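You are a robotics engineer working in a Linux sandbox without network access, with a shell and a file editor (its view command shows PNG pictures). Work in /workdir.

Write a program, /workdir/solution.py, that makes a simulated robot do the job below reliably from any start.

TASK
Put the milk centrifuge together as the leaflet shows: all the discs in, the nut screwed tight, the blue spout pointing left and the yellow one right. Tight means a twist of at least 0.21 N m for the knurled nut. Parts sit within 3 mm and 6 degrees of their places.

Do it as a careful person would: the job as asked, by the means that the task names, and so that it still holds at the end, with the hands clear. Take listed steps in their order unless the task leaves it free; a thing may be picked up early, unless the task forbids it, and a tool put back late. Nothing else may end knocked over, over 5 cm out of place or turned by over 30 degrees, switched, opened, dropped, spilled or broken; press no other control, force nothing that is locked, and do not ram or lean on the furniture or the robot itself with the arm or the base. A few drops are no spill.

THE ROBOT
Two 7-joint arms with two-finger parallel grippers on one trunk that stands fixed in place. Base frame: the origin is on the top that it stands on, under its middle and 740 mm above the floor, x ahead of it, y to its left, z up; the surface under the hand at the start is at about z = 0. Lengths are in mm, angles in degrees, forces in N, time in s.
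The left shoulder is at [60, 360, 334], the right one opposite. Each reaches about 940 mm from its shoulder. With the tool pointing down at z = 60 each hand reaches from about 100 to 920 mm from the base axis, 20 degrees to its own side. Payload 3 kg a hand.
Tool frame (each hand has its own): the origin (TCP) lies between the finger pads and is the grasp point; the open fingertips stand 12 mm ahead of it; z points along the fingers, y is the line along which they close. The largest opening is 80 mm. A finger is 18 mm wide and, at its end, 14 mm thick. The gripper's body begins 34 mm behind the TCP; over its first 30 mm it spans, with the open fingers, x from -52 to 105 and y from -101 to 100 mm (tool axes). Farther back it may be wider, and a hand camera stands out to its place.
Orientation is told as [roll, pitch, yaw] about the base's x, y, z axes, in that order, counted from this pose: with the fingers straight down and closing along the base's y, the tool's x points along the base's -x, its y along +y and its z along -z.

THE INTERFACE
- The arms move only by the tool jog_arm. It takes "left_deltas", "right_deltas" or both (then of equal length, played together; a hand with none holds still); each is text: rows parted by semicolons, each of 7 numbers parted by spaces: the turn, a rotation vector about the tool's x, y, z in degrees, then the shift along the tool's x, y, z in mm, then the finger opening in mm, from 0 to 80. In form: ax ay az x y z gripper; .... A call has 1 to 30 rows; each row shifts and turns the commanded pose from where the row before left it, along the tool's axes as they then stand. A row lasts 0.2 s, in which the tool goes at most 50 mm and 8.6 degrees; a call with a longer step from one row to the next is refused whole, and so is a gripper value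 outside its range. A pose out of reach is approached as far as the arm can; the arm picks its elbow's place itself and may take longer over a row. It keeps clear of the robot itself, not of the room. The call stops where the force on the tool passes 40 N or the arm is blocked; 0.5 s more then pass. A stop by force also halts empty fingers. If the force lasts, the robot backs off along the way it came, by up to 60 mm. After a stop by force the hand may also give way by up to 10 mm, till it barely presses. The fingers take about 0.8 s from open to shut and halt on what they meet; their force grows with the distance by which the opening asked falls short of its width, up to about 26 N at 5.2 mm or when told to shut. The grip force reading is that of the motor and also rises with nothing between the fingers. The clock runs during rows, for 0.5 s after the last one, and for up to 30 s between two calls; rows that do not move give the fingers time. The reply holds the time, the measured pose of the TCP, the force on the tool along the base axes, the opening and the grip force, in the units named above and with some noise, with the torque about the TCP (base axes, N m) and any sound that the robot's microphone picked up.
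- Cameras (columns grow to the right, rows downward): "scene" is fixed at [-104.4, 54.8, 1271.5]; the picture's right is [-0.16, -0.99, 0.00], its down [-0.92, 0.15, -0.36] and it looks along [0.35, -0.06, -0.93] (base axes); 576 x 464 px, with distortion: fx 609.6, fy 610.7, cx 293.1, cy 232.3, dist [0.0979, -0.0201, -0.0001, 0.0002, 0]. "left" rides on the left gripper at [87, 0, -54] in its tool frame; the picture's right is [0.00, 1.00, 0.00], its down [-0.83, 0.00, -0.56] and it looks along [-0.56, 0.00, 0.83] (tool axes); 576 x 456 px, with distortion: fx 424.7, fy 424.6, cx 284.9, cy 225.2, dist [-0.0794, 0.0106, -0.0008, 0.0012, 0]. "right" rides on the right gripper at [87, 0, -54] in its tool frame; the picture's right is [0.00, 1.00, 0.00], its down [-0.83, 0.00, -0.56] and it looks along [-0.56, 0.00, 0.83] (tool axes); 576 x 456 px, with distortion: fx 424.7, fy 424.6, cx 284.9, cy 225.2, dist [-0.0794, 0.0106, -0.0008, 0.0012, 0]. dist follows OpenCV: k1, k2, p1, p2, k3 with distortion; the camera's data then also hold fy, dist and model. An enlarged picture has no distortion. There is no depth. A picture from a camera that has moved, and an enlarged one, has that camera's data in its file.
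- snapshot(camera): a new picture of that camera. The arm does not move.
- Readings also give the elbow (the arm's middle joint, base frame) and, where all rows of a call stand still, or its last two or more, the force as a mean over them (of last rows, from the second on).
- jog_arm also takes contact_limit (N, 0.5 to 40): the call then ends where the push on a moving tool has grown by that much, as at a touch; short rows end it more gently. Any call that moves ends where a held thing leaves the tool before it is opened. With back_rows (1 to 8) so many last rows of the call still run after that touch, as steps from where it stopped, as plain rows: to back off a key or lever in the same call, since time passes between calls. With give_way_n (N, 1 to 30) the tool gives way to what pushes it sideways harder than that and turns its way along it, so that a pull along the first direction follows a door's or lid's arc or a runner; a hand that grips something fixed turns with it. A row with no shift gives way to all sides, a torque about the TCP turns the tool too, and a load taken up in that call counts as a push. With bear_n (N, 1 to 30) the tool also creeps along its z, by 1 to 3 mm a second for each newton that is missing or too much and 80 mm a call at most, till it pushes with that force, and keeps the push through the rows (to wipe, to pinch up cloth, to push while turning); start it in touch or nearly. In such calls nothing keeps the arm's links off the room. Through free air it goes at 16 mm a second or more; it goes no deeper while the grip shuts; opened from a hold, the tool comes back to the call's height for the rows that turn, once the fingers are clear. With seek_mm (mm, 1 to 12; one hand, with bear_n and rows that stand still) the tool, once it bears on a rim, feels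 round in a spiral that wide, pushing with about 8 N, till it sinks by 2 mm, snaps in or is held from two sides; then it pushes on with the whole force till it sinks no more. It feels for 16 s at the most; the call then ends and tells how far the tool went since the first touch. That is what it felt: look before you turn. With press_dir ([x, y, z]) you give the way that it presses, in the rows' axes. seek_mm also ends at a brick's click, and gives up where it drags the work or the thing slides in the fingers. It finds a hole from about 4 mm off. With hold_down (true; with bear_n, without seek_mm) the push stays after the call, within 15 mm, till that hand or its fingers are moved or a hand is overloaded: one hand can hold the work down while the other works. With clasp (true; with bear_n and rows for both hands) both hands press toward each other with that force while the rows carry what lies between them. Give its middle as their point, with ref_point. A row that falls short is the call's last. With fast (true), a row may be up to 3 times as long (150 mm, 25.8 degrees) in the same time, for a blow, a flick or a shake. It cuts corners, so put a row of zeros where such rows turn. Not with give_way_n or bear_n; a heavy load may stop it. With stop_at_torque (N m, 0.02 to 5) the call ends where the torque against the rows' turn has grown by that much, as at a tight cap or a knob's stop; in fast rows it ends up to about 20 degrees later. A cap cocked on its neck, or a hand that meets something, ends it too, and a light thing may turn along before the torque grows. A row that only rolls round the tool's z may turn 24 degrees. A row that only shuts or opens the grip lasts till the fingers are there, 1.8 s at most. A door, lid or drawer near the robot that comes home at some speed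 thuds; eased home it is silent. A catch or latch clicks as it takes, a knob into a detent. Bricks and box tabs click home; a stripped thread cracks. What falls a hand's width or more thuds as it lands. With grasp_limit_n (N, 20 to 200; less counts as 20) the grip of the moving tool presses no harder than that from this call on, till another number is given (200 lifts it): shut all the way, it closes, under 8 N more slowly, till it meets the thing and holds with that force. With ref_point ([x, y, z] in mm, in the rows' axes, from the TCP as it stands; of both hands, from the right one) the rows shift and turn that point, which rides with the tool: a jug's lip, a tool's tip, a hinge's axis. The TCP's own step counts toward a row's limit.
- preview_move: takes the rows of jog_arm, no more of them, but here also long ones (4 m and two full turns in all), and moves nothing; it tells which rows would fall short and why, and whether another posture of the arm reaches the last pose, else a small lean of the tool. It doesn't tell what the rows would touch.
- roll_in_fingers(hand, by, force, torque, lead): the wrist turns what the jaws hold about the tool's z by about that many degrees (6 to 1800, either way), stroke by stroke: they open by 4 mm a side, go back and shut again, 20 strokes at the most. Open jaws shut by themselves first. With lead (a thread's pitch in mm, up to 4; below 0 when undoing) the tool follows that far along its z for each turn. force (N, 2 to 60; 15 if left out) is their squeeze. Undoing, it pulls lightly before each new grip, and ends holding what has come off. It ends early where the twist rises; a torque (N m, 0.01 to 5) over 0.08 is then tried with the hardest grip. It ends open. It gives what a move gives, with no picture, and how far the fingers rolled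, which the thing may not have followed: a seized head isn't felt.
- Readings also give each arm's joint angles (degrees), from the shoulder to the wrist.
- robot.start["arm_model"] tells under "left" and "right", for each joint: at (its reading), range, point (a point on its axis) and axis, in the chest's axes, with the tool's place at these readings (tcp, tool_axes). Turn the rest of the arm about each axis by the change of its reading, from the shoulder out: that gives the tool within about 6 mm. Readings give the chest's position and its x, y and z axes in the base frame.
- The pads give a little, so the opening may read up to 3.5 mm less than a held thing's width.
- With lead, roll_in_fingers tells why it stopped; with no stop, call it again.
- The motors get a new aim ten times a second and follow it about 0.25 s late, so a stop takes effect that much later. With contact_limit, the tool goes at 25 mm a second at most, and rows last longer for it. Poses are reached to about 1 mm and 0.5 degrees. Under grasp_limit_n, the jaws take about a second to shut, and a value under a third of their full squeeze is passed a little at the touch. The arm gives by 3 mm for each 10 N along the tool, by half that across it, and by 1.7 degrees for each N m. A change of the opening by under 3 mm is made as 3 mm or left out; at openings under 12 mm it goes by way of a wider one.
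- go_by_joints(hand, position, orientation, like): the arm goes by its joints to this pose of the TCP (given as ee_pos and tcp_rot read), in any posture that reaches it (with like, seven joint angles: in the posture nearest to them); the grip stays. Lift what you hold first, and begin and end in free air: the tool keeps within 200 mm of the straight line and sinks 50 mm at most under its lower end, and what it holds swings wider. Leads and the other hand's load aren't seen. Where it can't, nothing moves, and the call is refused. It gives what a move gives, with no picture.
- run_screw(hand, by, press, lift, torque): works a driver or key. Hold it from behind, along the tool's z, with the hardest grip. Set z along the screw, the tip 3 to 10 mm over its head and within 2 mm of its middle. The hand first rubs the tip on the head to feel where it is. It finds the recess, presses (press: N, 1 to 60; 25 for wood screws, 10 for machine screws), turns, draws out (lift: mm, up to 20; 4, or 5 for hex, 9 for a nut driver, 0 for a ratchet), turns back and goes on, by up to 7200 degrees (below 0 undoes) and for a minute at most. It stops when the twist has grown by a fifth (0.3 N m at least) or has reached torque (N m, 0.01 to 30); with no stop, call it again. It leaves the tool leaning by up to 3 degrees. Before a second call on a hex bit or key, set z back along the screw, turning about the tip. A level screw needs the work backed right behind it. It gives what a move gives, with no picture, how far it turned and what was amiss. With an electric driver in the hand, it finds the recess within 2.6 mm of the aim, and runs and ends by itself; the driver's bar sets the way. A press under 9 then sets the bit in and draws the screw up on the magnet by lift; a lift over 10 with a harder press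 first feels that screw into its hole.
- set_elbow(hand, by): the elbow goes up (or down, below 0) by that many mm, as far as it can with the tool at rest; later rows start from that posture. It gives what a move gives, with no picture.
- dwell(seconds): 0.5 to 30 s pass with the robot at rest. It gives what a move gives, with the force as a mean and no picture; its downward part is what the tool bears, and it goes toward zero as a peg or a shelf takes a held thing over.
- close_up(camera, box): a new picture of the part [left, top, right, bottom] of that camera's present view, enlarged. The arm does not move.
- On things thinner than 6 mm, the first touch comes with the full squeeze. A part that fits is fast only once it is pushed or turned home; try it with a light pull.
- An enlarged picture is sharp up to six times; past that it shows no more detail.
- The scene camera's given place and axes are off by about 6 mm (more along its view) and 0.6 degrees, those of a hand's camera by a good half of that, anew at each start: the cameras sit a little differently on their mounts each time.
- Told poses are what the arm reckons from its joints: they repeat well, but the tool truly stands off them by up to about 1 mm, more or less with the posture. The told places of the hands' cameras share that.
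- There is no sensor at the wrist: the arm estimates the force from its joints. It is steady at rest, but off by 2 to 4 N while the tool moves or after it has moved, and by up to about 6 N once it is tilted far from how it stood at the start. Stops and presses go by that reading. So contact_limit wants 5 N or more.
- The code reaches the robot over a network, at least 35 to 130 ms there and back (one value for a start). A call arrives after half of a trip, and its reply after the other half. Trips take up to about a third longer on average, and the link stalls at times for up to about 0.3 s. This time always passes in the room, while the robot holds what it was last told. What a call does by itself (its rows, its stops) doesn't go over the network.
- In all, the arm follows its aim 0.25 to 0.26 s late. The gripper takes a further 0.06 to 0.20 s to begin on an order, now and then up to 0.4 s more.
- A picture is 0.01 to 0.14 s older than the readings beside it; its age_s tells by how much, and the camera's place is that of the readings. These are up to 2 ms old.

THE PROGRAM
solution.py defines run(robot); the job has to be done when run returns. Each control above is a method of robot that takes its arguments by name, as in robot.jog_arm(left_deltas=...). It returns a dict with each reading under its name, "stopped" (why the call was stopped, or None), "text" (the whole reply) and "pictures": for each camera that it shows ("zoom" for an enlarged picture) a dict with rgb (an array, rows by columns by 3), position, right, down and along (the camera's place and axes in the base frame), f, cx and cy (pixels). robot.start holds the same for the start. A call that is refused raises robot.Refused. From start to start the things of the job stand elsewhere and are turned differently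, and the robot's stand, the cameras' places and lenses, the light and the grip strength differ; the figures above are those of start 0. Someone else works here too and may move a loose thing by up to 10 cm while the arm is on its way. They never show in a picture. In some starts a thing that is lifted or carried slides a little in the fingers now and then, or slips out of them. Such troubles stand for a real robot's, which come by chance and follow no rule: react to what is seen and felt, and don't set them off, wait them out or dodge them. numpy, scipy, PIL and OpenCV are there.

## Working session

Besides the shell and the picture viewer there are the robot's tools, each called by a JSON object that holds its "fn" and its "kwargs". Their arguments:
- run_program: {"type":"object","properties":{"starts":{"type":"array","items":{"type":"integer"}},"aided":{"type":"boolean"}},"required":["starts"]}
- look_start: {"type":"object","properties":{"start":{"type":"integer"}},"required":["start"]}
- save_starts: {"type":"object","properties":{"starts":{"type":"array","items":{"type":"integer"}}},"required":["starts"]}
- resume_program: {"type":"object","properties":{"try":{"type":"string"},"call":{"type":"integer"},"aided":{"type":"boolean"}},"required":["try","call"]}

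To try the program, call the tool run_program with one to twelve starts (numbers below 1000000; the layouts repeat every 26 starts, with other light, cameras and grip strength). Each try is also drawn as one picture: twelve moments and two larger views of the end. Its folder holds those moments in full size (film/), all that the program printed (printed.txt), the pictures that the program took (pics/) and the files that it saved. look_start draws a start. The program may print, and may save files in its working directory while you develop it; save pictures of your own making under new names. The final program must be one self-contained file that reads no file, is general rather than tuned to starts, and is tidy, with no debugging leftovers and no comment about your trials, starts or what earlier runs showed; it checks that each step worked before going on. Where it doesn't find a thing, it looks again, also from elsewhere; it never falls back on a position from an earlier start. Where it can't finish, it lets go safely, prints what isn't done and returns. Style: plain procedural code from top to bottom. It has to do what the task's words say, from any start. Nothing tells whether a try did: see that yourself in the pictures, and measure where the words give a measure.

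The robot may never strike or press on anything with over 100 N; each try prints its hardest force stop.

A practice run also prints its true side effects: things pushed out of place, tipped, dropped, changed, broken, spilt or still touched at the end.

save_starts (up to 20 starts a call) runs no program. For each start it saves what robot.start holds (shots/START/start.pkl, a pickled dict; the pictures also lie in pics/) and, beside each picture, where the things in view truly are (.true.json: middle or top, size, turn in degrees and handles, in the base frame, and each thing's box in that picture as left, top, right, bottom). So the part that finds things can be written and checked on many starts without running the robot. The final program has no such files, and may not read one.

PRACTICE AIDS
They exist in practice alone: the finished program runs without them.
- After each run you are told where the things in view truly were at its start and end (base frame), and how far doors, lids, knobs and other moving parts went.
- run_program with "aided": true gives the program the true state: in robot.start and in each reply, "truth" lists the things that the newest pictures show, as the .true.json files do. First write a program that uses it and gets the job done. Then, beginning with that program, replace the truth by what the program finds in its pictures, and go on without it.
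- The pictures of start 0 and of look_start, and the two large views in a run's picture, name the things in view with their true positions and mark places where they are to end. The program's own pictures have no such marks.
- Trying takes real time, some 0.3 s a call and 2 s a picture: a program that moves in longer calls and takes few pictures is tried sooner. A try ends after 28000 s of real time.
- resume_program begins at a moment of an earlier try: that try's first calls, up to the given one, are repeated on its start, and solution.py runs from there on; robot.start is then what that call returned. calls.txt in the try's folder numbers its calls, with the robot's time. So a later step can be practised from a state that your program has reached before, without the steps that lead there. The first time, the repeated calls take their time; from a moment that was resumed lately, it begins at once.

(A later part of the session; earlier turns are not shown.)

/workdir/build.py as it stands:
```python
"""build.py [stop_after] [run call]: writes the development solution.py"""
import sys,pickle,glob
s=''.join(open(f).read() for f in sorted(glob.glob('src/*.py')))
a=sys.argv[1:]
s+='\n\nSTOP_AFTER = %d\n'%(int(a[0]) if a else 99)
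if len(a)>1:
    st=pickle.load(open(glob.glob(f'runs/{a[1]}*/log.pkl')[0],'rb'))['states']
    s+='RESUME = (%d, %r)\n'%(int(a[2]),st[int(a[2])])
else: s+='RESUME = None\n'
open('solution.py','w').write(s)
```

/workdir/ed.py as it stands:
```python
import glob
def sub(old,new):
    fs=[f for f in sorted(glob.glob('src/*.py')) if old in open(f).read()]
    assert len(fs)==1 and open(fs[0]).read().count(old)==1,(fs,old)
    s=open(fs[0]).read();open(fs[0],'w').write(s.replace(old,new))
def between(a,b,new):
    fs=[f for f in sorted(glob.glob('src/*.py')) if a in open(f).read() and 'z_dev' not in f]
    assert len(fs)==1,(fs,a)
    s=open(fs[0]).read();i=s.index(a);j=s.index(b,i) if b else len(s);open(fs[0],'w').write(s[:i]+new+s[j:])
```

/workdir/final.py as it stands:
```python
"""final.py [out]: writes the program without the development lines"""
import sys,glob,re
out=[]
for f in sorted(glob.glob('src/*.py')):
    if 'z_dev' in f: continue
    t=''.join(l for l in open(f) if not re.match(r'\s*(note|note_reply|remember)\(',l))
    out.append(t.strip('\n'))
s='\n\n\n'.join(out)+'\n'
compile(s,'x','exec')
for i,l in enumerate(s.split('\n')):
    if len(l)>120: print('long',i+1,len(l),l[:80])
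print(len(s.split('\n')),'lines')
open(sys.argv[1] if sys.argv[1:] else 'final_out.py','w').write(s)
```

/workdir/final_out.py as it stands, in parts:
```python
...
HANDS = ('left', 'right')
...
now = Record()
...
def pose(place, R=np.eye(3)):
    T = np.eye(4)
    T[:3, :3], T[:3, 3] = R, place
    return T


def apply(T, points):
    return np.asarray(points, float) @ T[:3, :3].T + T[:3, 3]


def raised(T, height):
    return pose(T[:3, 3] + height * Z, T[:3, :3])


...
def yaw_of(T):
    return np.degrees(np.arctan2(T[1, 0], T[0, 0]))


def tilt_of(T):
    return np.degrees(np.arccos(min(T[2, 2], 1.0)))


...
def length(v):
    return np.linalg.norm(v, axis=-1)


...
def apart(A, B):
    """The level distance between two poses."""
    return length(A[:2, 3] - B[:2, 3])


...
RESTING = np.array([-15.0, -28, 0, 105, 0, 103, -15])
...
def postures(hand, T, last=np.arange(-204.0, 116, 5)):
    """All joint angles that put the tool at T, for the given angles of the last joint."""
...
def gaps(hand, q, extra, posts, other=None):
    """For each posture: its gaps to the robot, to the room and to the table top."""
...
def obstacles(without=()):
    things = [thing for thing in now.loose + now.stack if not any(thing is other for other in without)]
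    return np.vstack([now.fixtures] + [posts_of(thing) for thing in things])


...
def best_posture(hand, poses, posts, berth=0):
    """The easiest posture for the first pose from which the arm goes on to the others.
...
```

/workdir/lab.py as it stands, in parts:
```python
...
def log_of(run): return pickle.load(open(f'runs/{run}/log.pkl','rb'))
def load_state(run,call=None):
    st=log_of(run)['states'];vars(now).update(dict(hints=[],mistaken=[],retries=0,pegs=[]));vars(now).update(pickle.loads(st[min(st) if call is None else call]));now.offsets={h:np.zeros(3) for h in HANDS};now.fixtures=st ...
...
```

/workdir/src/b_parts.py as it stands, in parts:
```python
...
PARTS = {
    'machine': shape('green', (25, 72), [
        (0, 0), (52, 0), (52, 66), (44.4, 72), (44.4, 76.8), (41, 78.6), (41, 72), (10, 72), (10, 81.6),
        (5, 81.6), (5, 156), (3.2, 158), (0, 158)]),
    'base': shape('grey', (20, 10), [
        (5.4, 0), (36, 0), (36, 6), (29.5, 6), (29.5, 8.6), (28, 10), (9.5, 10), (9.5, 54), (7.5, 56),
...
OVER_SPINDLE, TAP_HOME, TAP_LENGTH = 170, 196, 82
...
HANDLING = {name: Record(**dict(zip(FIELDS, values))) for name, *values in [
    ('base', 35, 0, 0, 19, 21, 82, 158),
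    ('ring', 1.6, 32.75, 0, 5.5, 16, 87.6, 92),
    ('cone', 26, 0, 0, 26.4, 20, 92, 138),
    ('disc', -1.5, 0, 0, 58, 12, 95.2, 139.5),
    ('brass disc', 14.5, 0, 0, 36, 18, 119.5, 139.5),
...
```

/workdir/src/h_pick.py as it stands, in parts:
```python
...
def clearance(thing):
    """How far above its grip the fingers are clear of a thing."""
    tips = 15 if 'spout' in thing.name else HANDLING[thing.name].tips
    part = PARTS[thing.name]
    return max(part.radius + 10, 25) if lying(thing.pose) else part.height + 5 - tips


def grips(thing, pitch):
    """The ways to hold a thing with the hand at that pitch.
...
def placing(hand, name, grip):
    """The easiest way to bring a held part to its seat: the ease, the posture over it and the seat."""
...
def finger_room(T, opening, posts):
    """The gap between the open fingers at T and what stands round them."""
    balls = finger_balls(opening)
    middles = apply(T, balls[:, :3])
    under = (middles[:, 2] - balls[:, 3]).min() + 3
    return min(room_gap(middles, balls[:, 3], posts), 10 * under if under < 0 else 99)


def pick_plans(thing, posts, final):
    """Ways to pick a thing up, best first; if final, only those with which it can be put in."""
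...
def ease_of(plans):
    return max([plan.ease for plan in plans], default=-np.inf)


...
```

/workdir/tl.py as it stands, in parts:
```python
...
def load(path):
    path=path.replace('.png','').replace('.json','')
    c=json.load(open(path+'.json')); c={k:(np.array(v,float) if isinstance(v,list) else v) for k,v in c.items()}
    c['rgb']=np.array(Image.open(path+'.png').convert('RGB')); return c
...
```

```bash
cd /workdir && sed -n 1,75p runs/047_start121/notes.txt | cut -c1-220
```

```text
17|28|27 calibrated left 4 [ 0.6 -1.7  2.8 -0.1 -0.2 -0.1  2.1 11.2] 0.41 [310.  100.2]
34|56|55 calibrated right 4 [ 7.9  0.5  5.7 -0.1  0.5  0.   0.4  0.6] 0.40 [310.4 100.8]
42|68|112 machine yaw 0.50 leaflet [605.2  90. ] -0.84 0.48
42|68|118 wood [373.2 388.8] [318.8 159.1] 88.26
42|68|118 wood [ 545. -100.] [52. 50.] 90.00
42|68|295 found [('disc', 412.0, 347.0, 18.0, 0.6), ('disc', 194.0, 489.0, 1.0, 0.6), ('disc', 415.0, 429.0, 18.0, 0.59), ('disc', 417.0, 510.0, 18.0, 0.59), ('disc', 333.0, 431.0, 18.0, 0.59), ('disc', 330.0, 349.0, 18.
42|68|296 ===== base
44|101|331    review base 0.55 1.29
44|101|331    review brass disc 0.60 1.96
44|101|331 plan base right [44.4 40.1  4.8 93.5 -4.3 46.6  6. ] pitch 0 span 19 97.68 43.00
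48|105|335 measured base [516.9 155.6  -0.9] [ 0.  -1.  -0.9] tilt 0.14 0.57
48|105|335    level [516.7 155.4  -0.3] 0.53
50|106|337 measured base [516.7 155.7  -1.1] [ 0.   0.3 -0.8] tilt 0.12 0.58
50|106|337    level [516.5 155.5  -0.7] 0.51
54|112|340    lower  0.29
54|112|340 down [-0.2 -0.1  0.3] [-0.4, -0.7, 1.0]
55|113|343 shut 17.50 43.30 [-0.8, -0.2, 2.0]
56|113|344 gripped [-0.1  0.3 47.8] [-0.4  0.4 -0.3] 0.57 free [-0.  -0.   0.1] [ 0.  0. -0.] 0.58
59|117|351 in hand base same 0.50 slid 0.51 [-0.   0.   0.1] [-0.   0.1  0. ] 17.50 of 0.58
59|117|352 place base [ 66.    3.   -4.6 130.1   0.3  46.9  16. ] 54.45
62|120|358 in hand base same 0.48 slid 0.48 [-0.  0.  0.] [-0.  0. -0.] 17.50 of 0.58
64|121|360 in hand base same 0.50 slid 0.50 [-0.  0.  0.] [-0.  0. -0.] 17.50 of 0.58
64|121|360 under [-0.2  0.1 -0. ] 0.43
67|129|374    lower stopped in row 3 (right hand): the force on the tool changed 1.56
67|129|374 lowered [ 0.2  0.4 -0.9] home 0.00 [0.8, 1.8, -3.3]
71|133|379 seated base [ 0.5  0.7 -0.9] tilt 0.23 yaw -0.00 0.49 off [ 0.5  0.7 -0.9] 0.48
71|133|379    level [ 0.2  0.5 -0.2] 0.45
71|133|379 RIGHT
71|133|379 ===== ring
75|142|389    review disc 0.67 0.45
75|142|389    review ring 0.63 0.25
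75|142|389 plan ring left [-21.2  24.9 -15.8 126.9   1.2  70.8  -9. ] pitch 42 span 5.50 82.88 32.94
79|146|393 measured ring [344.9 635.1  -0.8] [-0.  -1.  -0.8] tilt 0.33 0.56
79|146|393    level [344.9 635.   -0.2] 0.53
81|147|394 measured ring [345.3 634.4  -0.8] [ 0.3 -0.7 -0.6] tilt 0.56 0.54
81|147|394    level [345.3 634.3  -0.3] 0.52
86|152|398    lower  0.06
86|152|398 down [-0.2 -0.   0.1] [1.6, -0.9, -0.3]
87|154|400 shut 4.20 42.80 [1.8, -1.1, 0.1]
88|154|401 gripped [-8.1 32.7 14.6] [-2.2 -1.2  0.5] 0.45 free [ 0.1 -0.2 -0.1] [-1.   0.9 -0.9] 0.53
91|157|405 in hand ring same 0.56 slid 0.62 [-0.5  0.2  0.5] [-1.3  0.2 -1.2] 4.20 of 0.53
91|157|406 place ring [ 42.3   6.1   3.  130.6  10.3  84.   11. ] 55.12
95|162|413 in hand ring same 0.52 slid 0.54 [-0.5  0.2  0.4] [-1.4  0.2 -1.2] 4.20 of 0.53
97|164|416 in hand ring same 0.50 slid 0.54 [-0.5  0.2  0.5] [-1.4  0.4 -1.2] 4.20 of 0.53
97|164|416 under [-0.1  0.3 81.7] 0.54
103|169|424    lower  1.37
103|169|424 lowered [0.1 0.1 3. ] home 1.50 [-0.6, -1.7, 3.9]
104|170|426 STOPPED jog_arm stopped in row 1 (left hand): the force on the tool passed its limit at 40 N (the readings are from after the 
107|173|431 seated ring [-1.4 -0.1 -0.3] tilt 1.98 yaw -0.02 0.53 off [-1.4 -0.1 -0.3] 0.54
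107|173|431    level [-1.6 -0.  -0. ] 0.49
107|173|431 RIGHT
107|173|431 ===== cone
111|182|442    review disc 0.63 1.37
111|182|442    review disc 0.55 1.23
111|182|442    review disc 0.69 1.35
111|182|442    review disc 0.67 1.32
111|182|442    review cone 0.56 1.58
111|182|442    review disc 0.64 1.01
111|182|442 plan cone right [ 44.7  75.8  61.6  55.2 -46.7  90.   46. ] pitch 20 span 26.40 62.52 26.75
115|187|447 measured cone [236.3 336.8  -0. ] [ 0.4 -1.  -0. ] tilt 0.17 0.01
115|187|447    level [236.3 336.8  -0. ] 0.01
115|187|447 SETBACK the cone is not where it was
116|189|448 ===== cone
124|205|465 search [236.  337.8] ['cone'] 1 cone [175.1 311.8   0. ] 0 0.60
124|205|470    search gives [174.9 311.6  -1.7] 1 0.45
124|205|512 SETBACK no hand gets to the cone
125|238|531 ===== cone
133|254|547 search [174.9 311.6] ['cone'] 1 cone [175.1 312.    4. ] 177 0.50
133|254|551    search gives [175.  311.9  -2. ] 1 0.34
139|269|571 refused left [  1.3 -49.6 -14.9 157.  -14.6 105.9  -4.5] [ 53.5 -72.   12.8 166.3   9.9 119.3  -4. ]
140|273|573 refused left [ 26.9 -60.6  -0.5 161.7  -2.3 112.5  -4.9] [ 53.5 -72.   12.8 166.3   9.9 119.3  -4. ]
141|274|574 refused left [ 39.7 -66.4   6.6 164.    3.8 115.9  -4.7] [ 53.5 -72.   12.8 166.3   9.9 119.3  -4. ]
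142|274|574 left hand would fall short: row 3 (row 3: the arm would meet the robot's body; short by 6.0 mm and 1.0 degrees; no clear posture reaches the last pose from here; it does with the tool turned by [12.0, -22.0, 
143|274|574 refused left [ 39.7 -66.4   6.6 164.    3.8 115.9  -4.7] [ 53.5 -72.   12.8 166.3   9.9 119.3  -4. ]
144|276|575 refused left [ 46.4 -69.4  10.  165.1   7.  117.7  -4.7] [ 53.5 -72.   12.8 166.3   9.9 119.3  -4. ]
```

View /workdir/runs/047_start121/film/06_269s.png

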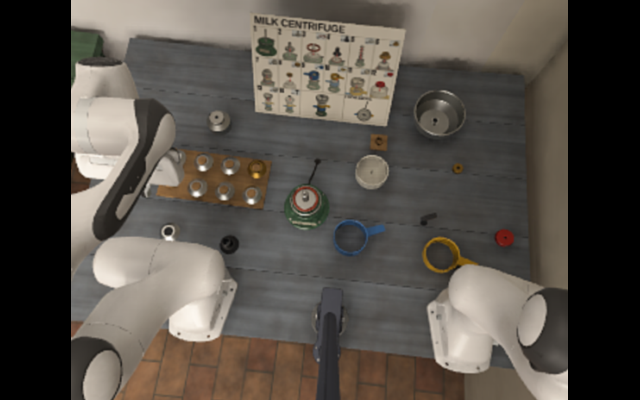

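```bash
cd /workdir && cat > t82.py <<'E'
from lab import *
import lab
run='047_start121';print(sorted(log_of(run)['states']));load_state(run,116)
now.reading['left_joint angles']=now.reading['right_joint angles']=RESTING
def note(*a): pass
lab.note=note
now.loose=[t for t in now.loose if t.name!='cone']
th=Record(name='cone',pose=pose([175.,311.6,0]))
for ap in [(0,65),(20,65),(42,65),(32,45),(-8,45),(-22,45),(-22,25),(-32,25),(55,25),(62,25)]:
    lab.APPROACHES=[ap]
    plans=[]
    best=[]
    for hold,span,fit in grips(th,ap[0]):
        T=th.pose@hold
        for hand in HANDS:
            q=postures(hand,T)
            if len(q):
                g=gaps(hand,q,np.zeros((0,4)),obstacles(),RESTING);k=np.minimum(g[:,0],g[:,1]).argmax();best.append((round(float(min(g[k,:2])),1),hand,g[k].round(),round(yaw_of(T)),q[k].round()))
    best.sort(key=lambda b:-b[0])
    ps=pick_plans(th,obstacles(),False)
    print(ap,[(p.hand,round(p.ease)) for p in ps[:3]],best[0])
E
python3 t82.py
```

```text
[42, 71, 107, 116, 125, 183, 190, 244, 251, 318, 325]
(0, 65) [] (-30.7, 'left', array([-31.,  61.,  70.]), 15, array([  -1.,   10.,    7.,  173., -156.,    3.,   -4.]))
(20, 65) [] (-34.2, 'left', array([-34.,  52.,  62.]), 105, array([  59.,   23.,   -8.,  162.,  160.,  -15., -184.]))
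(42, 65) [] (-17.6, 'right', array([-18.,  38.,  41.]), -150, array([73., 73., -2., 45., 28., 96., 36.]))
(32, 45) [] (-25.1, 'left', array([-25.,  44.,  52.]), -150, array([   5.,   32.,  -18.,  158., -140.,  -29., -204.]))
(-8, 45) [] (-30.2, 'left', array([-30.,  53.,  63.]), 15, array([  -2.,   13.,   -4.,  173., -138.,   -3.,  -34.]))
(-22, 45) [] (-12.9, 'left', array([-13.,  30.,  40.]), -30, array([  73.,   38.,  -58.,  165., -122.,  -31.,  -74.]))
(-22, 25) [] (-12.9, 'left', array([-13.,  30.,  40.]), -30, array([  73.,   38.,  -58.,  165., -122.,  -31.,  -74.]))
(-32, 25) [] (0.9, 'left', array([ 1., 13., 23.]), -30, array([  53.,   36.,  -31.,  151., -154.,  -32.,  -34.]))
(55, 25) [] (1.2, 'left', array([ 1., 16., 26.]), 150, array([103.,  39., -56., 162.,  39.,  67., -34.]))
(62, 25) [('left', 64), ('left', 64), ('left', 61)] (15.6, 'left', array([16., 19., 17.]), 150, array([ 64.,  25., -30., 159.,  13.,  63., -14.]))
```

```bash
cd /workdir && grep -n -B12 -A3 "missed the disc" runs/047_start109/notes.txt | cut -c1-200 | grep -v review | head -120; grep -n -B12 -A3 "missed the disc" runs/047_start96/notes.txt | cut -c1-200 | grep -v review | head -50
```

```text
201-304|407|713    level [ 0.7 -0.5 -0.1] 0.44
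202-304|407|713 RIGHT
203-304|407|713 ===== disc
207-306|411|718 plan disc left [ -3.4   7.1   6.3 152.8 -17.   47.8 -29. ] pitch 20 span 58 75.69 0.17
208-310|414|721 measured disc [376.7 364.7   4.9] [-1.2 -0.3  0.6] tilt 12.30 0.55
209-312|415|722 measured disc [376.5 364.8   4.8] [-0.2  0.1 -0.1] tilt 12.10 0.55
210-316|420|725    lower stopped in row 6 (left hand): the force on the tool changed  4.21
211-318|422|727    lower stopped in row 3 (left hand): the force on the tool changed  4.41
212-318|422|727 down [ 0.6 -0.1  4.4] [-0.4, -1.5, 1.0]
213:318|422|727 SETBACK the fingers have missed the disc
214-319|424|728 ===== disc
215-323|432|737 search [376.5 364.8] ['disc'] 1 disc [377.6 364.7   1.8] 12 0.45
216-323|432|742    search gives [377.2 365.1   6.1] 13 0.43
--
253-389|524|848    level [ 0.2 -0.3 -0.1] 0.41
254-389|524|848 RIGHT
255-389|524|848 ===== disc
259-391|527|852 plan disc left [-28.6   1.8  27.2 162.   -2.5  29.  -44. ] pitch 0 span 58 56.20 -0.88
260-395|531|856 measured disc [376.9 364.9   5.2] [-0.4 -0.2 -0.8] tilt 12.27 0.57
261-397|532|858 measured disc [376.6 364.8   4.9] [-0.3 -0.1 -0.3] tilt 12.07 0.60
262-401|536|861    lower stopped in row 6 (left hand): the force on the tool changed  5.60
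263-402|538|862    lower stopped in row 1 (left hand): the force on the tool changed  5.60
264-402|538|862 down [0.5 0.2 5.6] [0.4, -1.1, 0.6]
265:402|538|862 SETBACK the fingers have missed the disc
266-403|540|863 ===== disc
267-407|549|872 search [376.6 364.8] ['disc'] 1 disc [377.5 365.    1.9] 12 0.34
268-407|549|875    search gives [377.1 365.1   6.3] 12 0.33
269-417|572|903 search [376.6 234.8] ['disc'] 1 disc [286.9  37.9   0.2] 18 0.45
270-419|578|916 search [376.6 234.8] ['disc'] 1 disc [488.8 516.8   2.1] 10 0.25
271-419|578|918    search gives [503.2 475.4  -1.8] 7 0.23
275-443|627|977 plan disc left [ 96.8  57.4 -81.9 155.7  71.4  65.2  86. ] pitch 0 span 58 59.32 0.05
276-449|635|984 measured disc [376.7 365.3   5.1] [-0.4  0.2 -1.2] tilt 12.26 0.55
277-451|636|986 measured disc [377.  364.9   5. ] [ 0.2 -0.5 -0.1] tilt 12.26 0.60
278-456|642|989    lower stopped in row 6 (left hand): the force on the tool changed  6.13
279-457|643|990    lower stopped in row 2 (left hand): the force on the tool changed  6.03
280-457|643|990 down [0.  0.4 6. ] [0.3, 0.6, 0.6]
281:457|643|990 SETBACK the fingers have missed the disc
282-458|645|992 ===== disc
283-464|658|1004 search [377.  364.9] ['disc'] 1 disc [377.6 365.    1.5] 12 0.44
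284-464|658|1008    search gives [377.4 365.1   5.8] 13 0.45
288-466|666|1015 plan disc left [ -1.1   7.4   4.5 151.9 -16.8  49.6 -29. ] pitch 20 span 58 77.93 1.93
289-470|670|1018 measured disc [376.7 364.8   5. ] [-0.7 -0.2 -0.8] tilt 12.28 0.54
290-472|671|1020 measured disc [376.6 365.    5. ] [-0.1  0.2  0.1] tilt 12.12 0.55
291-475|674|1023    lower stopped in row 6 (left hand): the force on the tool changed  4.32
292-477|676|1024    lower stopped in row 2 (left hand): the force on the tool changed  4.22
293-477|676|1024 down [-0.  -0.   4.2] [0.3, -1.5, 1.2]
294:477|676|1024 SETBACK the fingers have missed the disc
295-478|678|1028 ===== disc
296-482|686|1037 search [376.6 365. ] ['disc'] 1 disc [377.5 364.7   1.8] 12 0.34
297-482|686|1041    search gives [377.1 365.    5.8] 13 0.33
8-38|54|247 ===== base
9-38|54|265 make room disc 15.13
14-42|90|299 plan disc left [ 39.1  28.   29.8 131.6 -86.1  32.6 -69. ] pitch 32 span 58 36.46 -1.88
15-48|98|307 measured disc [ 248.1 -125.5    3.5] [ 0.4  0.3 -0.3] tilt 10.28 0.61
16-50|99|309 measured disc [ 248.3 -125.4    3.6] [0.2 0.1 0.1] tilt 10.14 0.61
17-53|102|311    lower stopped in row 6 (left hand): the force on the tool changed  5.26
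18-55|104|313    lower stopped in row 3 (left hand): the force on the tool changed  5.06
19-55|104|313 down [ 0.3 -0.3  5.1] [-1.6, 0.1, 1.4]
20:55|104|313 SETBACK the fingers have missed the disc
21-56|106|315 ===== base
```

```bash
cd /workdir && grep -E "firm at|then|^[0-9|]+ nut |pulled" runs/047_start113/notes.txt | cut -c1-200; grep -l "fingers slip" runs/04*/printed.txt; grep -h "shut" runs/047_start113/notes.txt | head -3
```

```text
630|907|1416 pulled 0.20 [0.8, -6.2, -20.4]
640|923|1432 nut [-0.4  0.3  7.7] 0.45 8.00
647|933|1447 nut [-0.4  0.5  6.3] 0.40 6.79
654|944|1460 nut [-0.4  0.6  5.5] 0.37 5.43
661|954|1471 nut [-0.5  0.5  4.3] 0.40 4.60
668|964|1484 nut [-0.6  0.5  3.6] 0.39 3.42
675|974|1498 nut [-0.3  0.2  2.7] 0.42 2.66
682|984|1510 nut [-0.6  0.5  1.8] 0.39 1.81
689|994|1524 nut [-0.6  0.6  1.1] 0.37 1.00
695|1008|1550 nut [-0.6  0.7  0.4] 0.36 0.15
701|1022|1575 nut [-0.4  0.8 -0.6] 0.38 -0.71
705|1026|1606    firm at 32.90 [0.25, 0.08, -0.15]
706|1028|1640    then 47.50 [0.19, -0.12, 0.07] 28.50
709|1031|1652 nut [-0.6  0.6 -0.7] 0.35 -0.91
713|1035|1689    firm at 0.90 [0.2, -0.11, -0.1]
714|1037|1729    then 15.70 [0.23, 0.19, 0.21] 28.80
717|1039|1742 nut [-0.7  0.6 -0.7] 0.38 -0.97
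720|1049|1865    firm at 179.70 [0.06, 0.19, 0.16]
721|1051|1889    then 194.60 [0.04, 0.15, 0.14] 28.80
724|1055|1900 nut [-0.6  0.4 -0.7] 0.37 -1.78
runs/042_start83/printed.txt
runs/047_start113/printed.txt
52|102|299 shut 18.90 36.20 [-0.8, -0.6, 1.5]
88|144|353 shut 4.20 36.30 [-2.4, -3.4, -1.0]
123|181|405 shut 26.10 35.90 [-0.7, -2.0, -0.1]
```

```bash
cd /workdir && cat t27.py t75.py; python3 t75.py 047_start109 310 312 395 397; grep -E "wood|found" runs/047_start109/notes.txt | cut -c1-900; sed -n 298,330p runs/047_start109/notes.txt | cut -c1-200
```

```text
from lab import *
run=sys.argv[1];S=snaps(run);ims=[]
for c in map(int,sys.argv[2:]):
    im=np.array(Image.open(S[c]).convert('RGB'));cv2.putText(im,str(c),(5,20),0,0.7,(255,0,255),2);ims.append(im)
while len(ims)%3 and len(ims)>2: ims.append(0*ims[0])
Image.fromarray(np.vstack([np.hstack(ims[k:k+3]) for k in range(0,len(ims),3)])).save('v/s.png')
"""t75.py RUN calls: logged fits over their pictures"""
from lab import *
run=sys.argv[1];load_state(run);S=snaps(run);L=log_of(run)['log'];ims=[]
for c in map(int,sys.argv[2:]):
    es=[e for e in L if e['call']==c and 'pose' in e]
    v=view_at(run,c,es[0]['width'] if es else 80,S)
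    if es: v.eye=es[0]['eye']
    im=overlay(v,[(e['name'],e['pose']) for e in es[-1:]]);cv2.putText(im,'%d %s'%(c,[round(yaw_of(e['pose']),1) for e in es]),(5,20),0,0.7,(255,0,255),2);ims.append(im)
while len(ims)%3: ims.append(0*ims[0])
Image.fromarray(np.vstack([np.hstack(ims[k:k+3]) for k in range(0,len(ims),3)])).save('v/s.png')
39|57|75 wood [288.  424.2] [156.7 320.1] 3.63
39|57|75 wood [ 544. -100.] [52. 52.] 90.00
39|57|255 found [('disc', 248.0, 382.0, 16.0, 0.6), ('disc', 243.0, 463.0, 18.0, 0.58), ('disc', 237.0, 545.0, 18.0, 0.56), ('ring', 448.0, 658.0, 0.0, 0.54), ('disc', 324.0, 470.0, 16.0, 0.53), ('disc', 319.0, 552.0, 15.0, 0.52), ('disc', 378.0, 365.0, 4.0, 0.48), ('nut', 577.0, -367.0, 0.0, 0.44), ('brass disc', 408.0, 172.0, -2.0, 0.43), ('blue spout', 211.0, -119.0, 0.0, 0.42), ('cone', 586.0, 486.0, 0.0, 0.41), ('yellow spout', 255.0, -293.0, 0.0, 0.41), ('disc', 294.0, 184.0, 3.0, 0.4), ('chamber', 415.0, -95.0, 0.0, 0.4), ('hood', 471.0, 485.0, 0.0, 0.4), ('tank', 452.0, -269.0, 0.0, 0.39), ('float', 301.0, -451.0, 0.0, 0.39), ('base', 463.0, 275.0, 0.0, 0.37), ('tap', 388.0, 78.0, 0.0, 0.3)]
492|707|1066 search [376.6 235. ] ['disc'] 1 disc [286.5  37.9   0.4] 19 0.44
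517|762|1138    review brass disc 0.62 0.33
517|762|1138    review hood 0.47 0.63
517|762|1138    review disc 0.61 0.10
517|762|1138 plan disc left [ -3.4   8.6   5.5 150.1 -11.8  52.4 -19. ] pitch 20 span 58 76.63 0.31
521|765|1141 measured disc [376.7 364.8   4.8] [-0.4 -0.2 -1.1] tilt 12.09 0.55
523|766|1142 measured disc [376.5 365.1   5.1] [-0.2  0.3  0.3] tilt 12.07 0.53
527|770|1146    lower stopped in row 3 (left hand): the force on the tool changed  2.21
527|770|1146 down [0.  0.  2.2] [0.4, -1.2, 0.9]
528|772|1147 shut 55.50 25.90 [0.5, -1.1, 0.5]
529|772|1148 gripped [-9.5 -0.3 12.4] [-0.3 -0.4  0.1] 0.58 free [ 0.1 -0.  -0.1] [0.1 0.2 0.1] 0.60
532|775|1153 in hand disc same 0.51 slid 0.52 [-0.  0.  0.] [-0.1 -0.1 -0. ] 55.50 of 0.60
532|775|1155 aside disc [324.  467.8  18.3] 30.00 61.13 [ -3.5 -12.5 -19.5  13.9  -2.2 -12.3  11.1]
535|780|1161 in hand disc same 0.49 slid 0.50 [-0. -0.  0.] [ 0.1 -0.   0. ] 55.50 of 0.60
538|784|1166    lower stopped in row 3 (left hand): the force on the tool changed  6.90
543|790|1173    review hood 0.48 0.61
543|790|1173    review disc 0.69 1.15
543|790|1173 plan disc left [  12.7   16.1  -42.3  146.6 -152.4  -23.8  -24. ] pitch 0 span 58 60.81 4.80
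549|799|1179 measured disc [324.2 468.1  17.5] [-0.3  0.3 -0.8] tilt 0.15 0.46
549|799|1179    level [324.5 468.2  18.1] 0.43
551|800|1181 measured disc [324.5 468.1  17.3] [-0.  -0.1 -0.8] tilt 0.32 0.52
551|800|1181    level [324.9 468.4  17.7] 0.46
555|805|1184    lower  -1.03
555|805|1184 down [-0.   0.5 -1. ] [0.4, 0.1, 0.6]
556|806|1186 shut 56.40 25.90 [0.6, -0.4, 1.2]
557|806|1187 gripped [-0.6 -0.   7.8] [-0.3  0.4 -0.3] 0.51 free [-0.2 -0.   0.1] [ 0.1 -0.1  0. ] 0.52
560|809|1191 in hand disc same 0.57 slid 0.58 [-0.2  0.   0.1] [-0.  -0.1 -0. ] 56.40 of 0.52
560|809|1191 place disc [-14.8 -40.5  66.9 158.2  48.9  52.6 -19. ] 41.96
561|811|1194 refused left [  45.9   10.4  -74.1  145.9 -161.3  -32.1  -13.5] [ 15.5 -15.   -3.6 152.  -56.2  10.2 -16.2]
562|813|1197 refused left [  31.7   -2.5  -39.5  148.7 -110.5  -10.5  -12.9] [ 15.5 -15.   -3.6 152.  -56.2  10.2 -16.2]
566|819|1205 in hand disc same 0.55 slid 0.56 [-0.2  0.1  0.1] [-0.1 -0.1 -0. ] 56.40 of 0.52
568|820|1207 in hand disc same 0.60 slid 0.61 [-0.1  0.1  0.1] [-0.3 -0.  -0. ] 56.40 of 0.52
568|820|1207 under [  0.3  -0.2 112.3] 0.55
```

View /workdir/v/s.png

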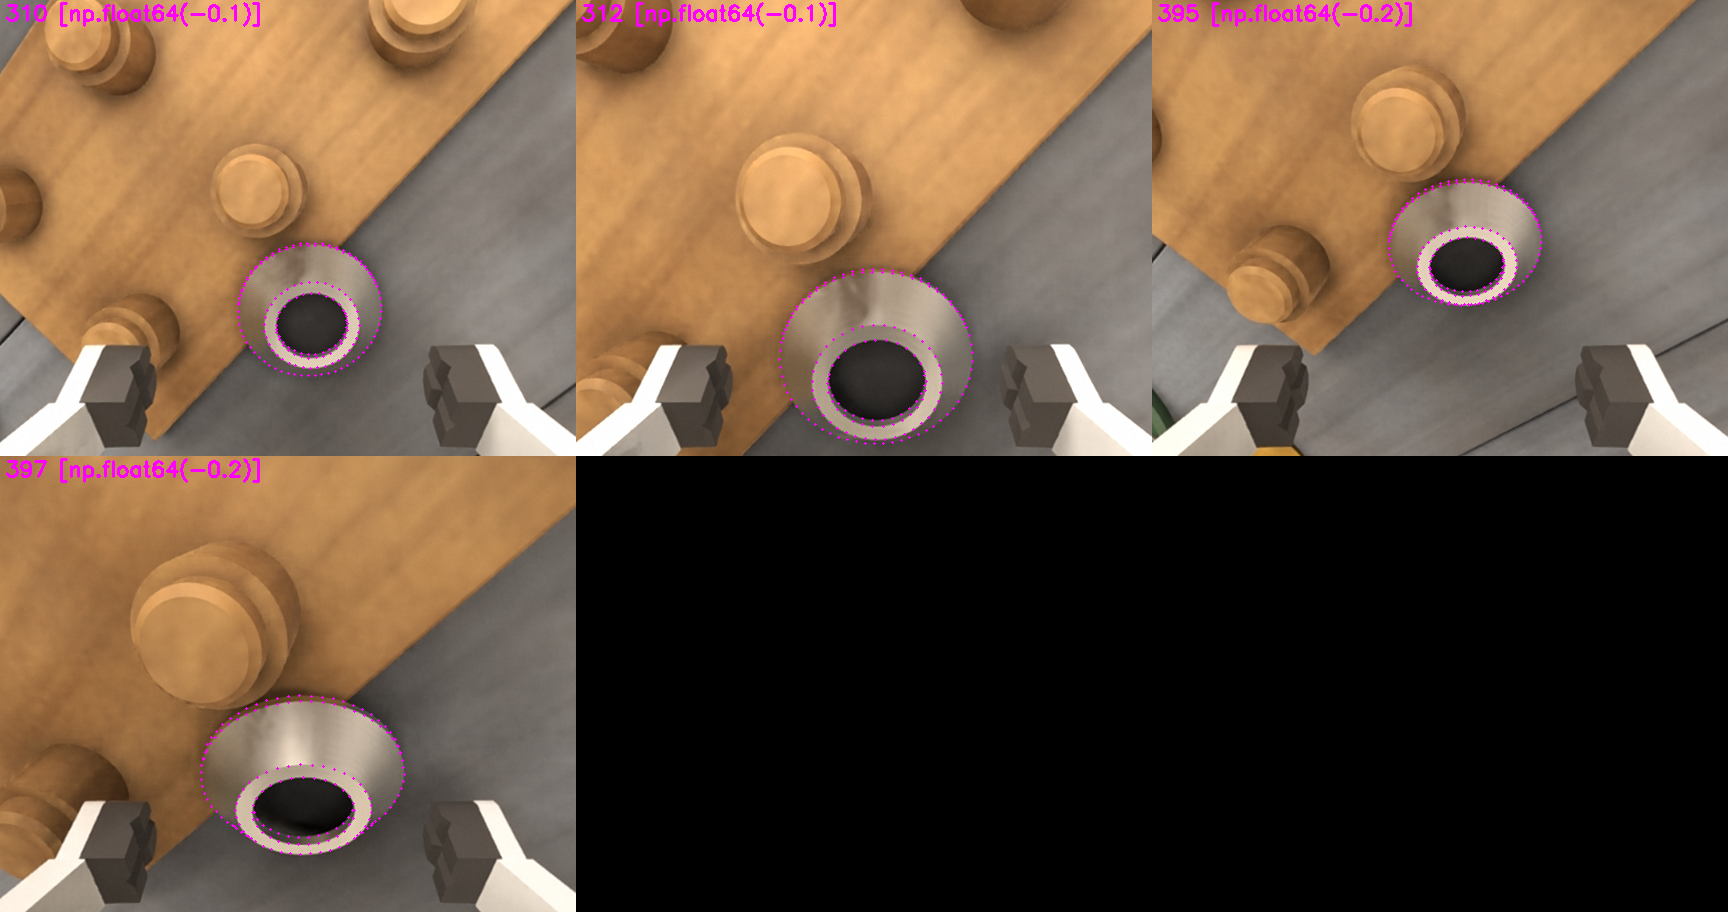

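```bash
cd /workdir && python3 - <<'E'
import json,glob
f=sorted(glob.glob('shots/*/pics/*scene*.true.json'))[0]
d=json.load(open(f))
for t in (d if isinstance(d,list) else d.get('things',d)):
    print({k:v for k,v in t.items() if k!='box'} if isinstance(t,dict) else t)
E
cat > t83.py <<'E'
from lab import *
import lab
def note(*a): pass
lab.note=note
for run,call,near in (('047_start109',304,(377,365)),('047_start96',38,(248,-126))):
    load_state(run,call)
    now.reading['left_joint angles']=now.reading['right_joint angles']=RESTING
    th=min(now.loose,key=lambda t:length(t.pose[:2,3]-near))
    print(run,th.pose[:3,3],tilt_of(th.pose))
    ps=pick_plans(th,obstacles([th]),False)
    for p in ps[:14]:
        T=th.pose@np.linalg.inv(p.grip)
        c=apply(T,[(x,y*(p.opening/2+14),12) for x in(-9,9) for y in(-1,1)])[:,2].min()
        print('  ',p.hand,p.pitch,'ease %.0f room %.1f slope %.2f lowest %.1f'%(p.ease,p.room,T[2,1],c))
E
python3 t83.py
```

```text
{'name': 'bowl base', 'centre': [509.0, 10.0, 28.0], 'size': [72.0, 72.0, 56.0], 'yaw': 114.0, 'tilt': 0, 'foot_top_z': [0.0, 56.0]}
{'name': 'rubber ring', 'centre': [609.0, 452.0, 4.0], 'size': [71.0, 71.0, 8.0], 'yaw': 42.0, 'tilt': 0, 'foot_top_z': [0.0, 8.0]}
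{'name': 'feed cone', 'centre': [534.0, 328.0, 24.0], 'size': [56.0, 56.0, 48.0], 'yaw': -1.0, 'tilt': 0, 'foot_top_z': [0.0, 48.0]}
{'name': 'cone disc', 'centre': [215.0, 288.0, 7.0], 'size': [58.0, 58.0, 13.0], 'yaw': 165.0, 'tilt': 0, 'foot_top_z': [0.0, 13.0]}
{'name': 'cone disc', 'centre': [299.0, 231.0, 25.0], 'size': [58.0, 58.0, 13.0], 'yaw': -90.0, 'tilt': 0, 'foot_top_z': [18.0, 32.0]}
{'name': 'cone disc', 'centre': [299.0, 149.0, 25.0], 'size': [58.0, 58.0, 13.0], 'yaw': -90.0, 'tilt': 0, 'foot_top_z': [18.0, 32.0]}
{'name': 'cone disc', 'centre': [259.0, 22.0, 11.0], 'size': [58.0, 58.0, 13.0], 'yaw': 141.0, 'tilt': 9, 'foot_top_z': [0.0, 22.0]}
{'name': 'cone disc', 'centre': [381.0, 313.0, 25.0], 'size': [58.0, 58.0, 13.0], 'yaw': -90.0, 'tilt': 0, 'foot_top_z': [18.0, 32.0]}
{'name': 'cone disc', 'centre': [381.0, 231.0, 25.0], 'size': [58.0, 58.0, 13.0], 'yaw': -90.0, 'tilt': 0, 'foot_top_z': [18.0, 32.0]}
{'name': 'cone disc', 'centre': [381.0, 149.0, 25.0], 'size': [58.0, 58.0, 13.0], 'yaw': -90.0, 'tilt': 0, 'foot_top_z': [18.0, 32.0]}
{'name': 'brass top disc', 'centre': [397.0, -3.0, 11.0], 'size': [58.0, 58.0, 22.0], 'yaw': -42.0, 'tilt': 0, 'foot_top_z': [0.0, 22.0]}
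{'name': 'bowl hood', 'centre': [558.0, 218.0, 26.0], 'size': [72.0, 72.0, 52.0], 'yaw': -132.0, 'tilt': 0, 'foot_top_z': [0.0, 52.0]}
{'name': 'skim milk spout', 'centre': [207.0, -313.0, 26.0], 'size': [153.0, 97.0, 52.0], 'yaw': -69.0, 'tilt': 0, 'foot_top_z': [0.0, 52.0]}
{'name': 'cream spout', 'centre': [205.0, -540.0, 19.0], 'size': [153.0, 97.0, 38.0], 'yaw': -143.0, 'tilt': 0, 'foot_top_z': [0.0, 38.0]}
{'name': 'float chamber', 'centre': [445.0, -184.0, 21.0], 'size': [97.0, 97.0, 42.0], 'yaw': -143.0, 'tilt': 0, 'foot_top_z': [0.0, 42.0]}
{'name': 'red float', 'centre': [616.0, -504.0, 8.0], 'size': [50.0, 50.0, 16.0], 'yaw': 138.0, 'tilt': 0, 'foot_top_z': [0.0, 16.0]}
047_start109 [377.9 365.    4.3] 11.345892385647106
   left 20 ease 74 room 0.2 slope -0.15 lowest -4.6
   right 20 ease 71 room 1.1 slope 0.02 lowest 2.0
   right 20 ease 66 room 0.2 slope -0.15 lowest -4.6
   left 20 ease 60 room 1.1 slope 0.02 lowest 2.0
   left 20 ease 59 room -1.2 slope -0.11 lowest -2.7
   left 20 ease 53 room -1.7 slope -0.02 lowest 2.0
   left 20 ease 38 room -2.9 slope -0.07 lowest -0.5
   right 20 ease 36 room -2.7 slope -0.03 lowest 1.2
   left 20 ease 30 room -2.0 slope 0.11 lowest -2.7
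   right 20 ease 29 room -3.3 slope -0.08 lowest -1.2
   left 20 ease 27 room -2.7 slope -0.03 lowest 1.2
   left 20 ease 26 room -1.6 slope 0.15 lowest -4.6
   left 0 ease 25 room -3.6 slope -0.11 lowest -4.2
   left 0 ease 22 room -3.8 slope -0.02 lowest 0.2
047_start96 [ 247.7 -125.8    3.8] 8.494723492025257
   left 32 ease 36 room -1.9 slope -0.11 lowest -3.1
   right 32 ease 27 room 1.5 slope -0.01 lowest 1.9
   left 32 ease 26 room 1.5 slope -0.01 lowest 1.9
   left -22 ease 15 room 1.0 slope 0.01 lowest 1.9
   right -22 ease 12 room 1.0 slope 0.01 lowest 1.9
   right 32 ease 10 room -3.0 slope -0.08 lowest -1.7
   left -22 ease 6 room -3.5 slope 0.08 lowest -1.7
   left 32 ease 6 room -3.0 slope -0.08 lowest -1.7
   right -22 ease 1 room -3.5 slope 0.08 lowest -1.7
   left -22 ease -13 room -2.3 slope 0.11 lowest -3.1
   right 32 ease -16 room -1.9 slope -0.11 lowest -3.1
   right -22 ease -17 room -2.3 slope 0.11 lowest -3.1
   left -22 ease -24 room -3.7 slope 0.05 lowest -0.0
   right -22 ease -26 room -3.7 slope 0.05 lowest -0.0
```

```bash
cd /workdir && python3 - <<'E'
from ed import *
between("# The hand's pitch and its height over the grip","def seat_of",'''# The hand's pitch and its height over the grip, in the order in which they are tried, and how awkward that is.
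# The last two get at things right by the robot's feet, and serve only to move them away.
APPROACHES = [(0, 65, 0), (20, 65, 8), (42, 65, 17), (0, 25, 0), (32, 45, 13), (-8, 45, 3), (-22, 45, 9),
              (62, 25, 70), (-33, 25, 60)]


''')
between("def pick_plans(","def ease_of",'''def pick_plans(thing, posts, final):
    """Ways to pick a thing up, best first; if final, only those with which it can be put in."""
    plans, off_the_spindle = [], OVER_SPINDLE - thing.pose[2, 3] if apart(thing.pose, now.machine) < 20 else 0
    for pitch, hover, awkward in APPROACHES[:-2] if final else APPROACHES:
        hover, places = max(hover, clearance(thing) + 5, off_the_spindle), {}
        for index, (hold, span, fit) in enumerate(grips(thing, pitch)):
            T, grip, opening = thing.pose @ hold, np.linalg.inv(hold), min(span + HANDLING[thing.name].spare, 80)
            room, on_the_way, over = (finger_room(raised(T, up), opening, posts) for up in (0, clearance(thing), hover))
            free = room > -4 and on_the_way > 0 and over > 4
            # The fingers should be level; at a leaning disc the lower one would meet the table too soon.
            slant = max(abs(T[2, 1]) - 0.15 * (thing.name != 'disc'), 0)
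            for hand in HANDS if free and (fit or not final) else ():
                ease, q = best_posture(hand, [raised(T, hover), T], posts)
                kind = (hand, index if PARTS[thing.name].bars else round(grip[1, 3]))
                if ease > -np.inf and kind not in places:
                    places[kind] = placing(hand, thing.name, grip)[0] if final else 50
                if ease > -np.inf and places[kind] > -np.inf:
                    ease += 0.5 * places[kind] + 3 * min(places[kind], 0)
                    ease += 2 * min(room, 8) + 10 * min(room, 0) - awkward - 200 * slant
                    plans.append(Record(thing=thing, hand=hand, grip=grip, span=span, opening=opening, posture=q,
                                        ease=ease, hover=hover))
                    note(setattr(plans[-1], 'room', room) or setattr(plans[-1], 'pitch', pitch))
        if ease_of(plans) > 50:
            break
    return sorted(plans, key=lambda plan: -plan.ease)


''')
E
python3 t83.py | awk 'NR<=5 || /start96/ || (NR>16 && NR<21)'; cat > t84.py <<'E'
"""where near the robot's feet can things be picked up at all?"""
from lab import *
import lab
def note(*a): pass
lab.note=note
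load_state('047_start121',116)
now.reading['left_joint angles']=now.reading['right_joint angles']=RESTING
now.solids=now.solids[:3];now.loose=[]
posts=now.fixtures[:12]
for name in sys.argv[1:]:
    out=[]
    for x,y in ((175,311),(170,360),(190,360),(160,430),(130,250),(130,480),(110,0),(140,0),(120,170)):
        ps=pick_plans(Record(name=name,pose=pose([x,y,0.])),posts,False)
        out.append((x,y,(ps[0].hand[0],ps[0].pitch,round(ps[0].ease)) if ps else None))
    print(name,out,flush=True)
E
time python3 t84.py cone disc nut ring float hood
```

```text
047_start109 [377.9 365.    4.3] 11.345892385647106
   right 20 ease 67 room 1.1 slope 0.02 lowest 2.0
   left 20 ease 57 room 1.1 slope 0.02 lowest 2.0
   left 20 ease 50 room -1.7 slope -0.02 lowest 2.0
   left 20 ease 44 room 0.2 slope -0.15 lowest -4.6
047_start96 [ 247.7 -125.8    3.8] 8.494723492025257
   right 32 ease 25 room 1.5 slope -0.01 lowest 1.9
   left 32 ease 24 room 1.5 slope -0.01 lowest 1.9
   left 32 ease 14 room -1.9 slope -0.11 lowest -3.1
   left -22 ease 13 room 1.0 slope 0.01 lowest 1.9
cone [(175, 311, ('l', 62, 19)), (170, 360, None), (190, 360, ('l', 62, 21)), (160, 430, ('l', 62, 15)), (130, 250, ('r', 62, 20)), (130, 480, ('l', 62, 20)), (110, 0, ('r', 42, 43)), (140, 0, ('r', 0, 77)), (120, 170, ('r', 0, 75))]
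disc [(175, 311, None), (170, 360, None), (190, 360, None), (160, 430, None), (130, 250, None), (130, 480, None), (110, 0, None), (140, 0, ('l', 0, 80)), (120, 170, ('r', 0, 75))]
nut [(175, 311, None), (170, 360, None), (190, 360, None), (160, 430, None), (130, 250, None), (130, 480, None), (110, 0, None), (140, 0, ('l', 0, 80)), (120, 170, ('r', 0, 74))]
ring [(175, 311, None), (170, 360, None), (190, 360, ('r', 42, 56)), (160, 430, None), (130, 250, ('r', 42, 59)), (130, 480, ('l', -22, 54)), (110, 0, ('l', 42, 77)), (140, 0, ('l', 0, 91)), (120, 170, ('r', 0, 92))]
float [(175, 311, None), (170, 360, None), (190, 360, ('r', -33, 8)), (160, 430, None), (130, 250, ('r', -33, 9)), (130, 480, None), (110, 0, ('r', -33, 9)), (140, 0, ('l', 0, 81)), (120, 170, ('r', 0, 73))]
hood [(175, 311, ('l', 62, 18)), (170, 360, None), (190, 360, ('l', 62, 21)), (160, 430, ('l', 62, 15)), (130, 250, ('r', 62, 20)), (130, 480, ('l', 62, 20)), (110, 0, ('l', 42, 75)), (140, 0, ('l', 0, 76)), (120, 170, ('r', 0, 75))]
real	1m33.734s
user	1m33.062s
sys	0m0.740s
```

```bash
cd /workdir && python3 build.py && python3 -c "import runpy;runpy.run_path('solution.py')" && python3 final.py && cp -r src src_048
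```

```text
2092 lines
```

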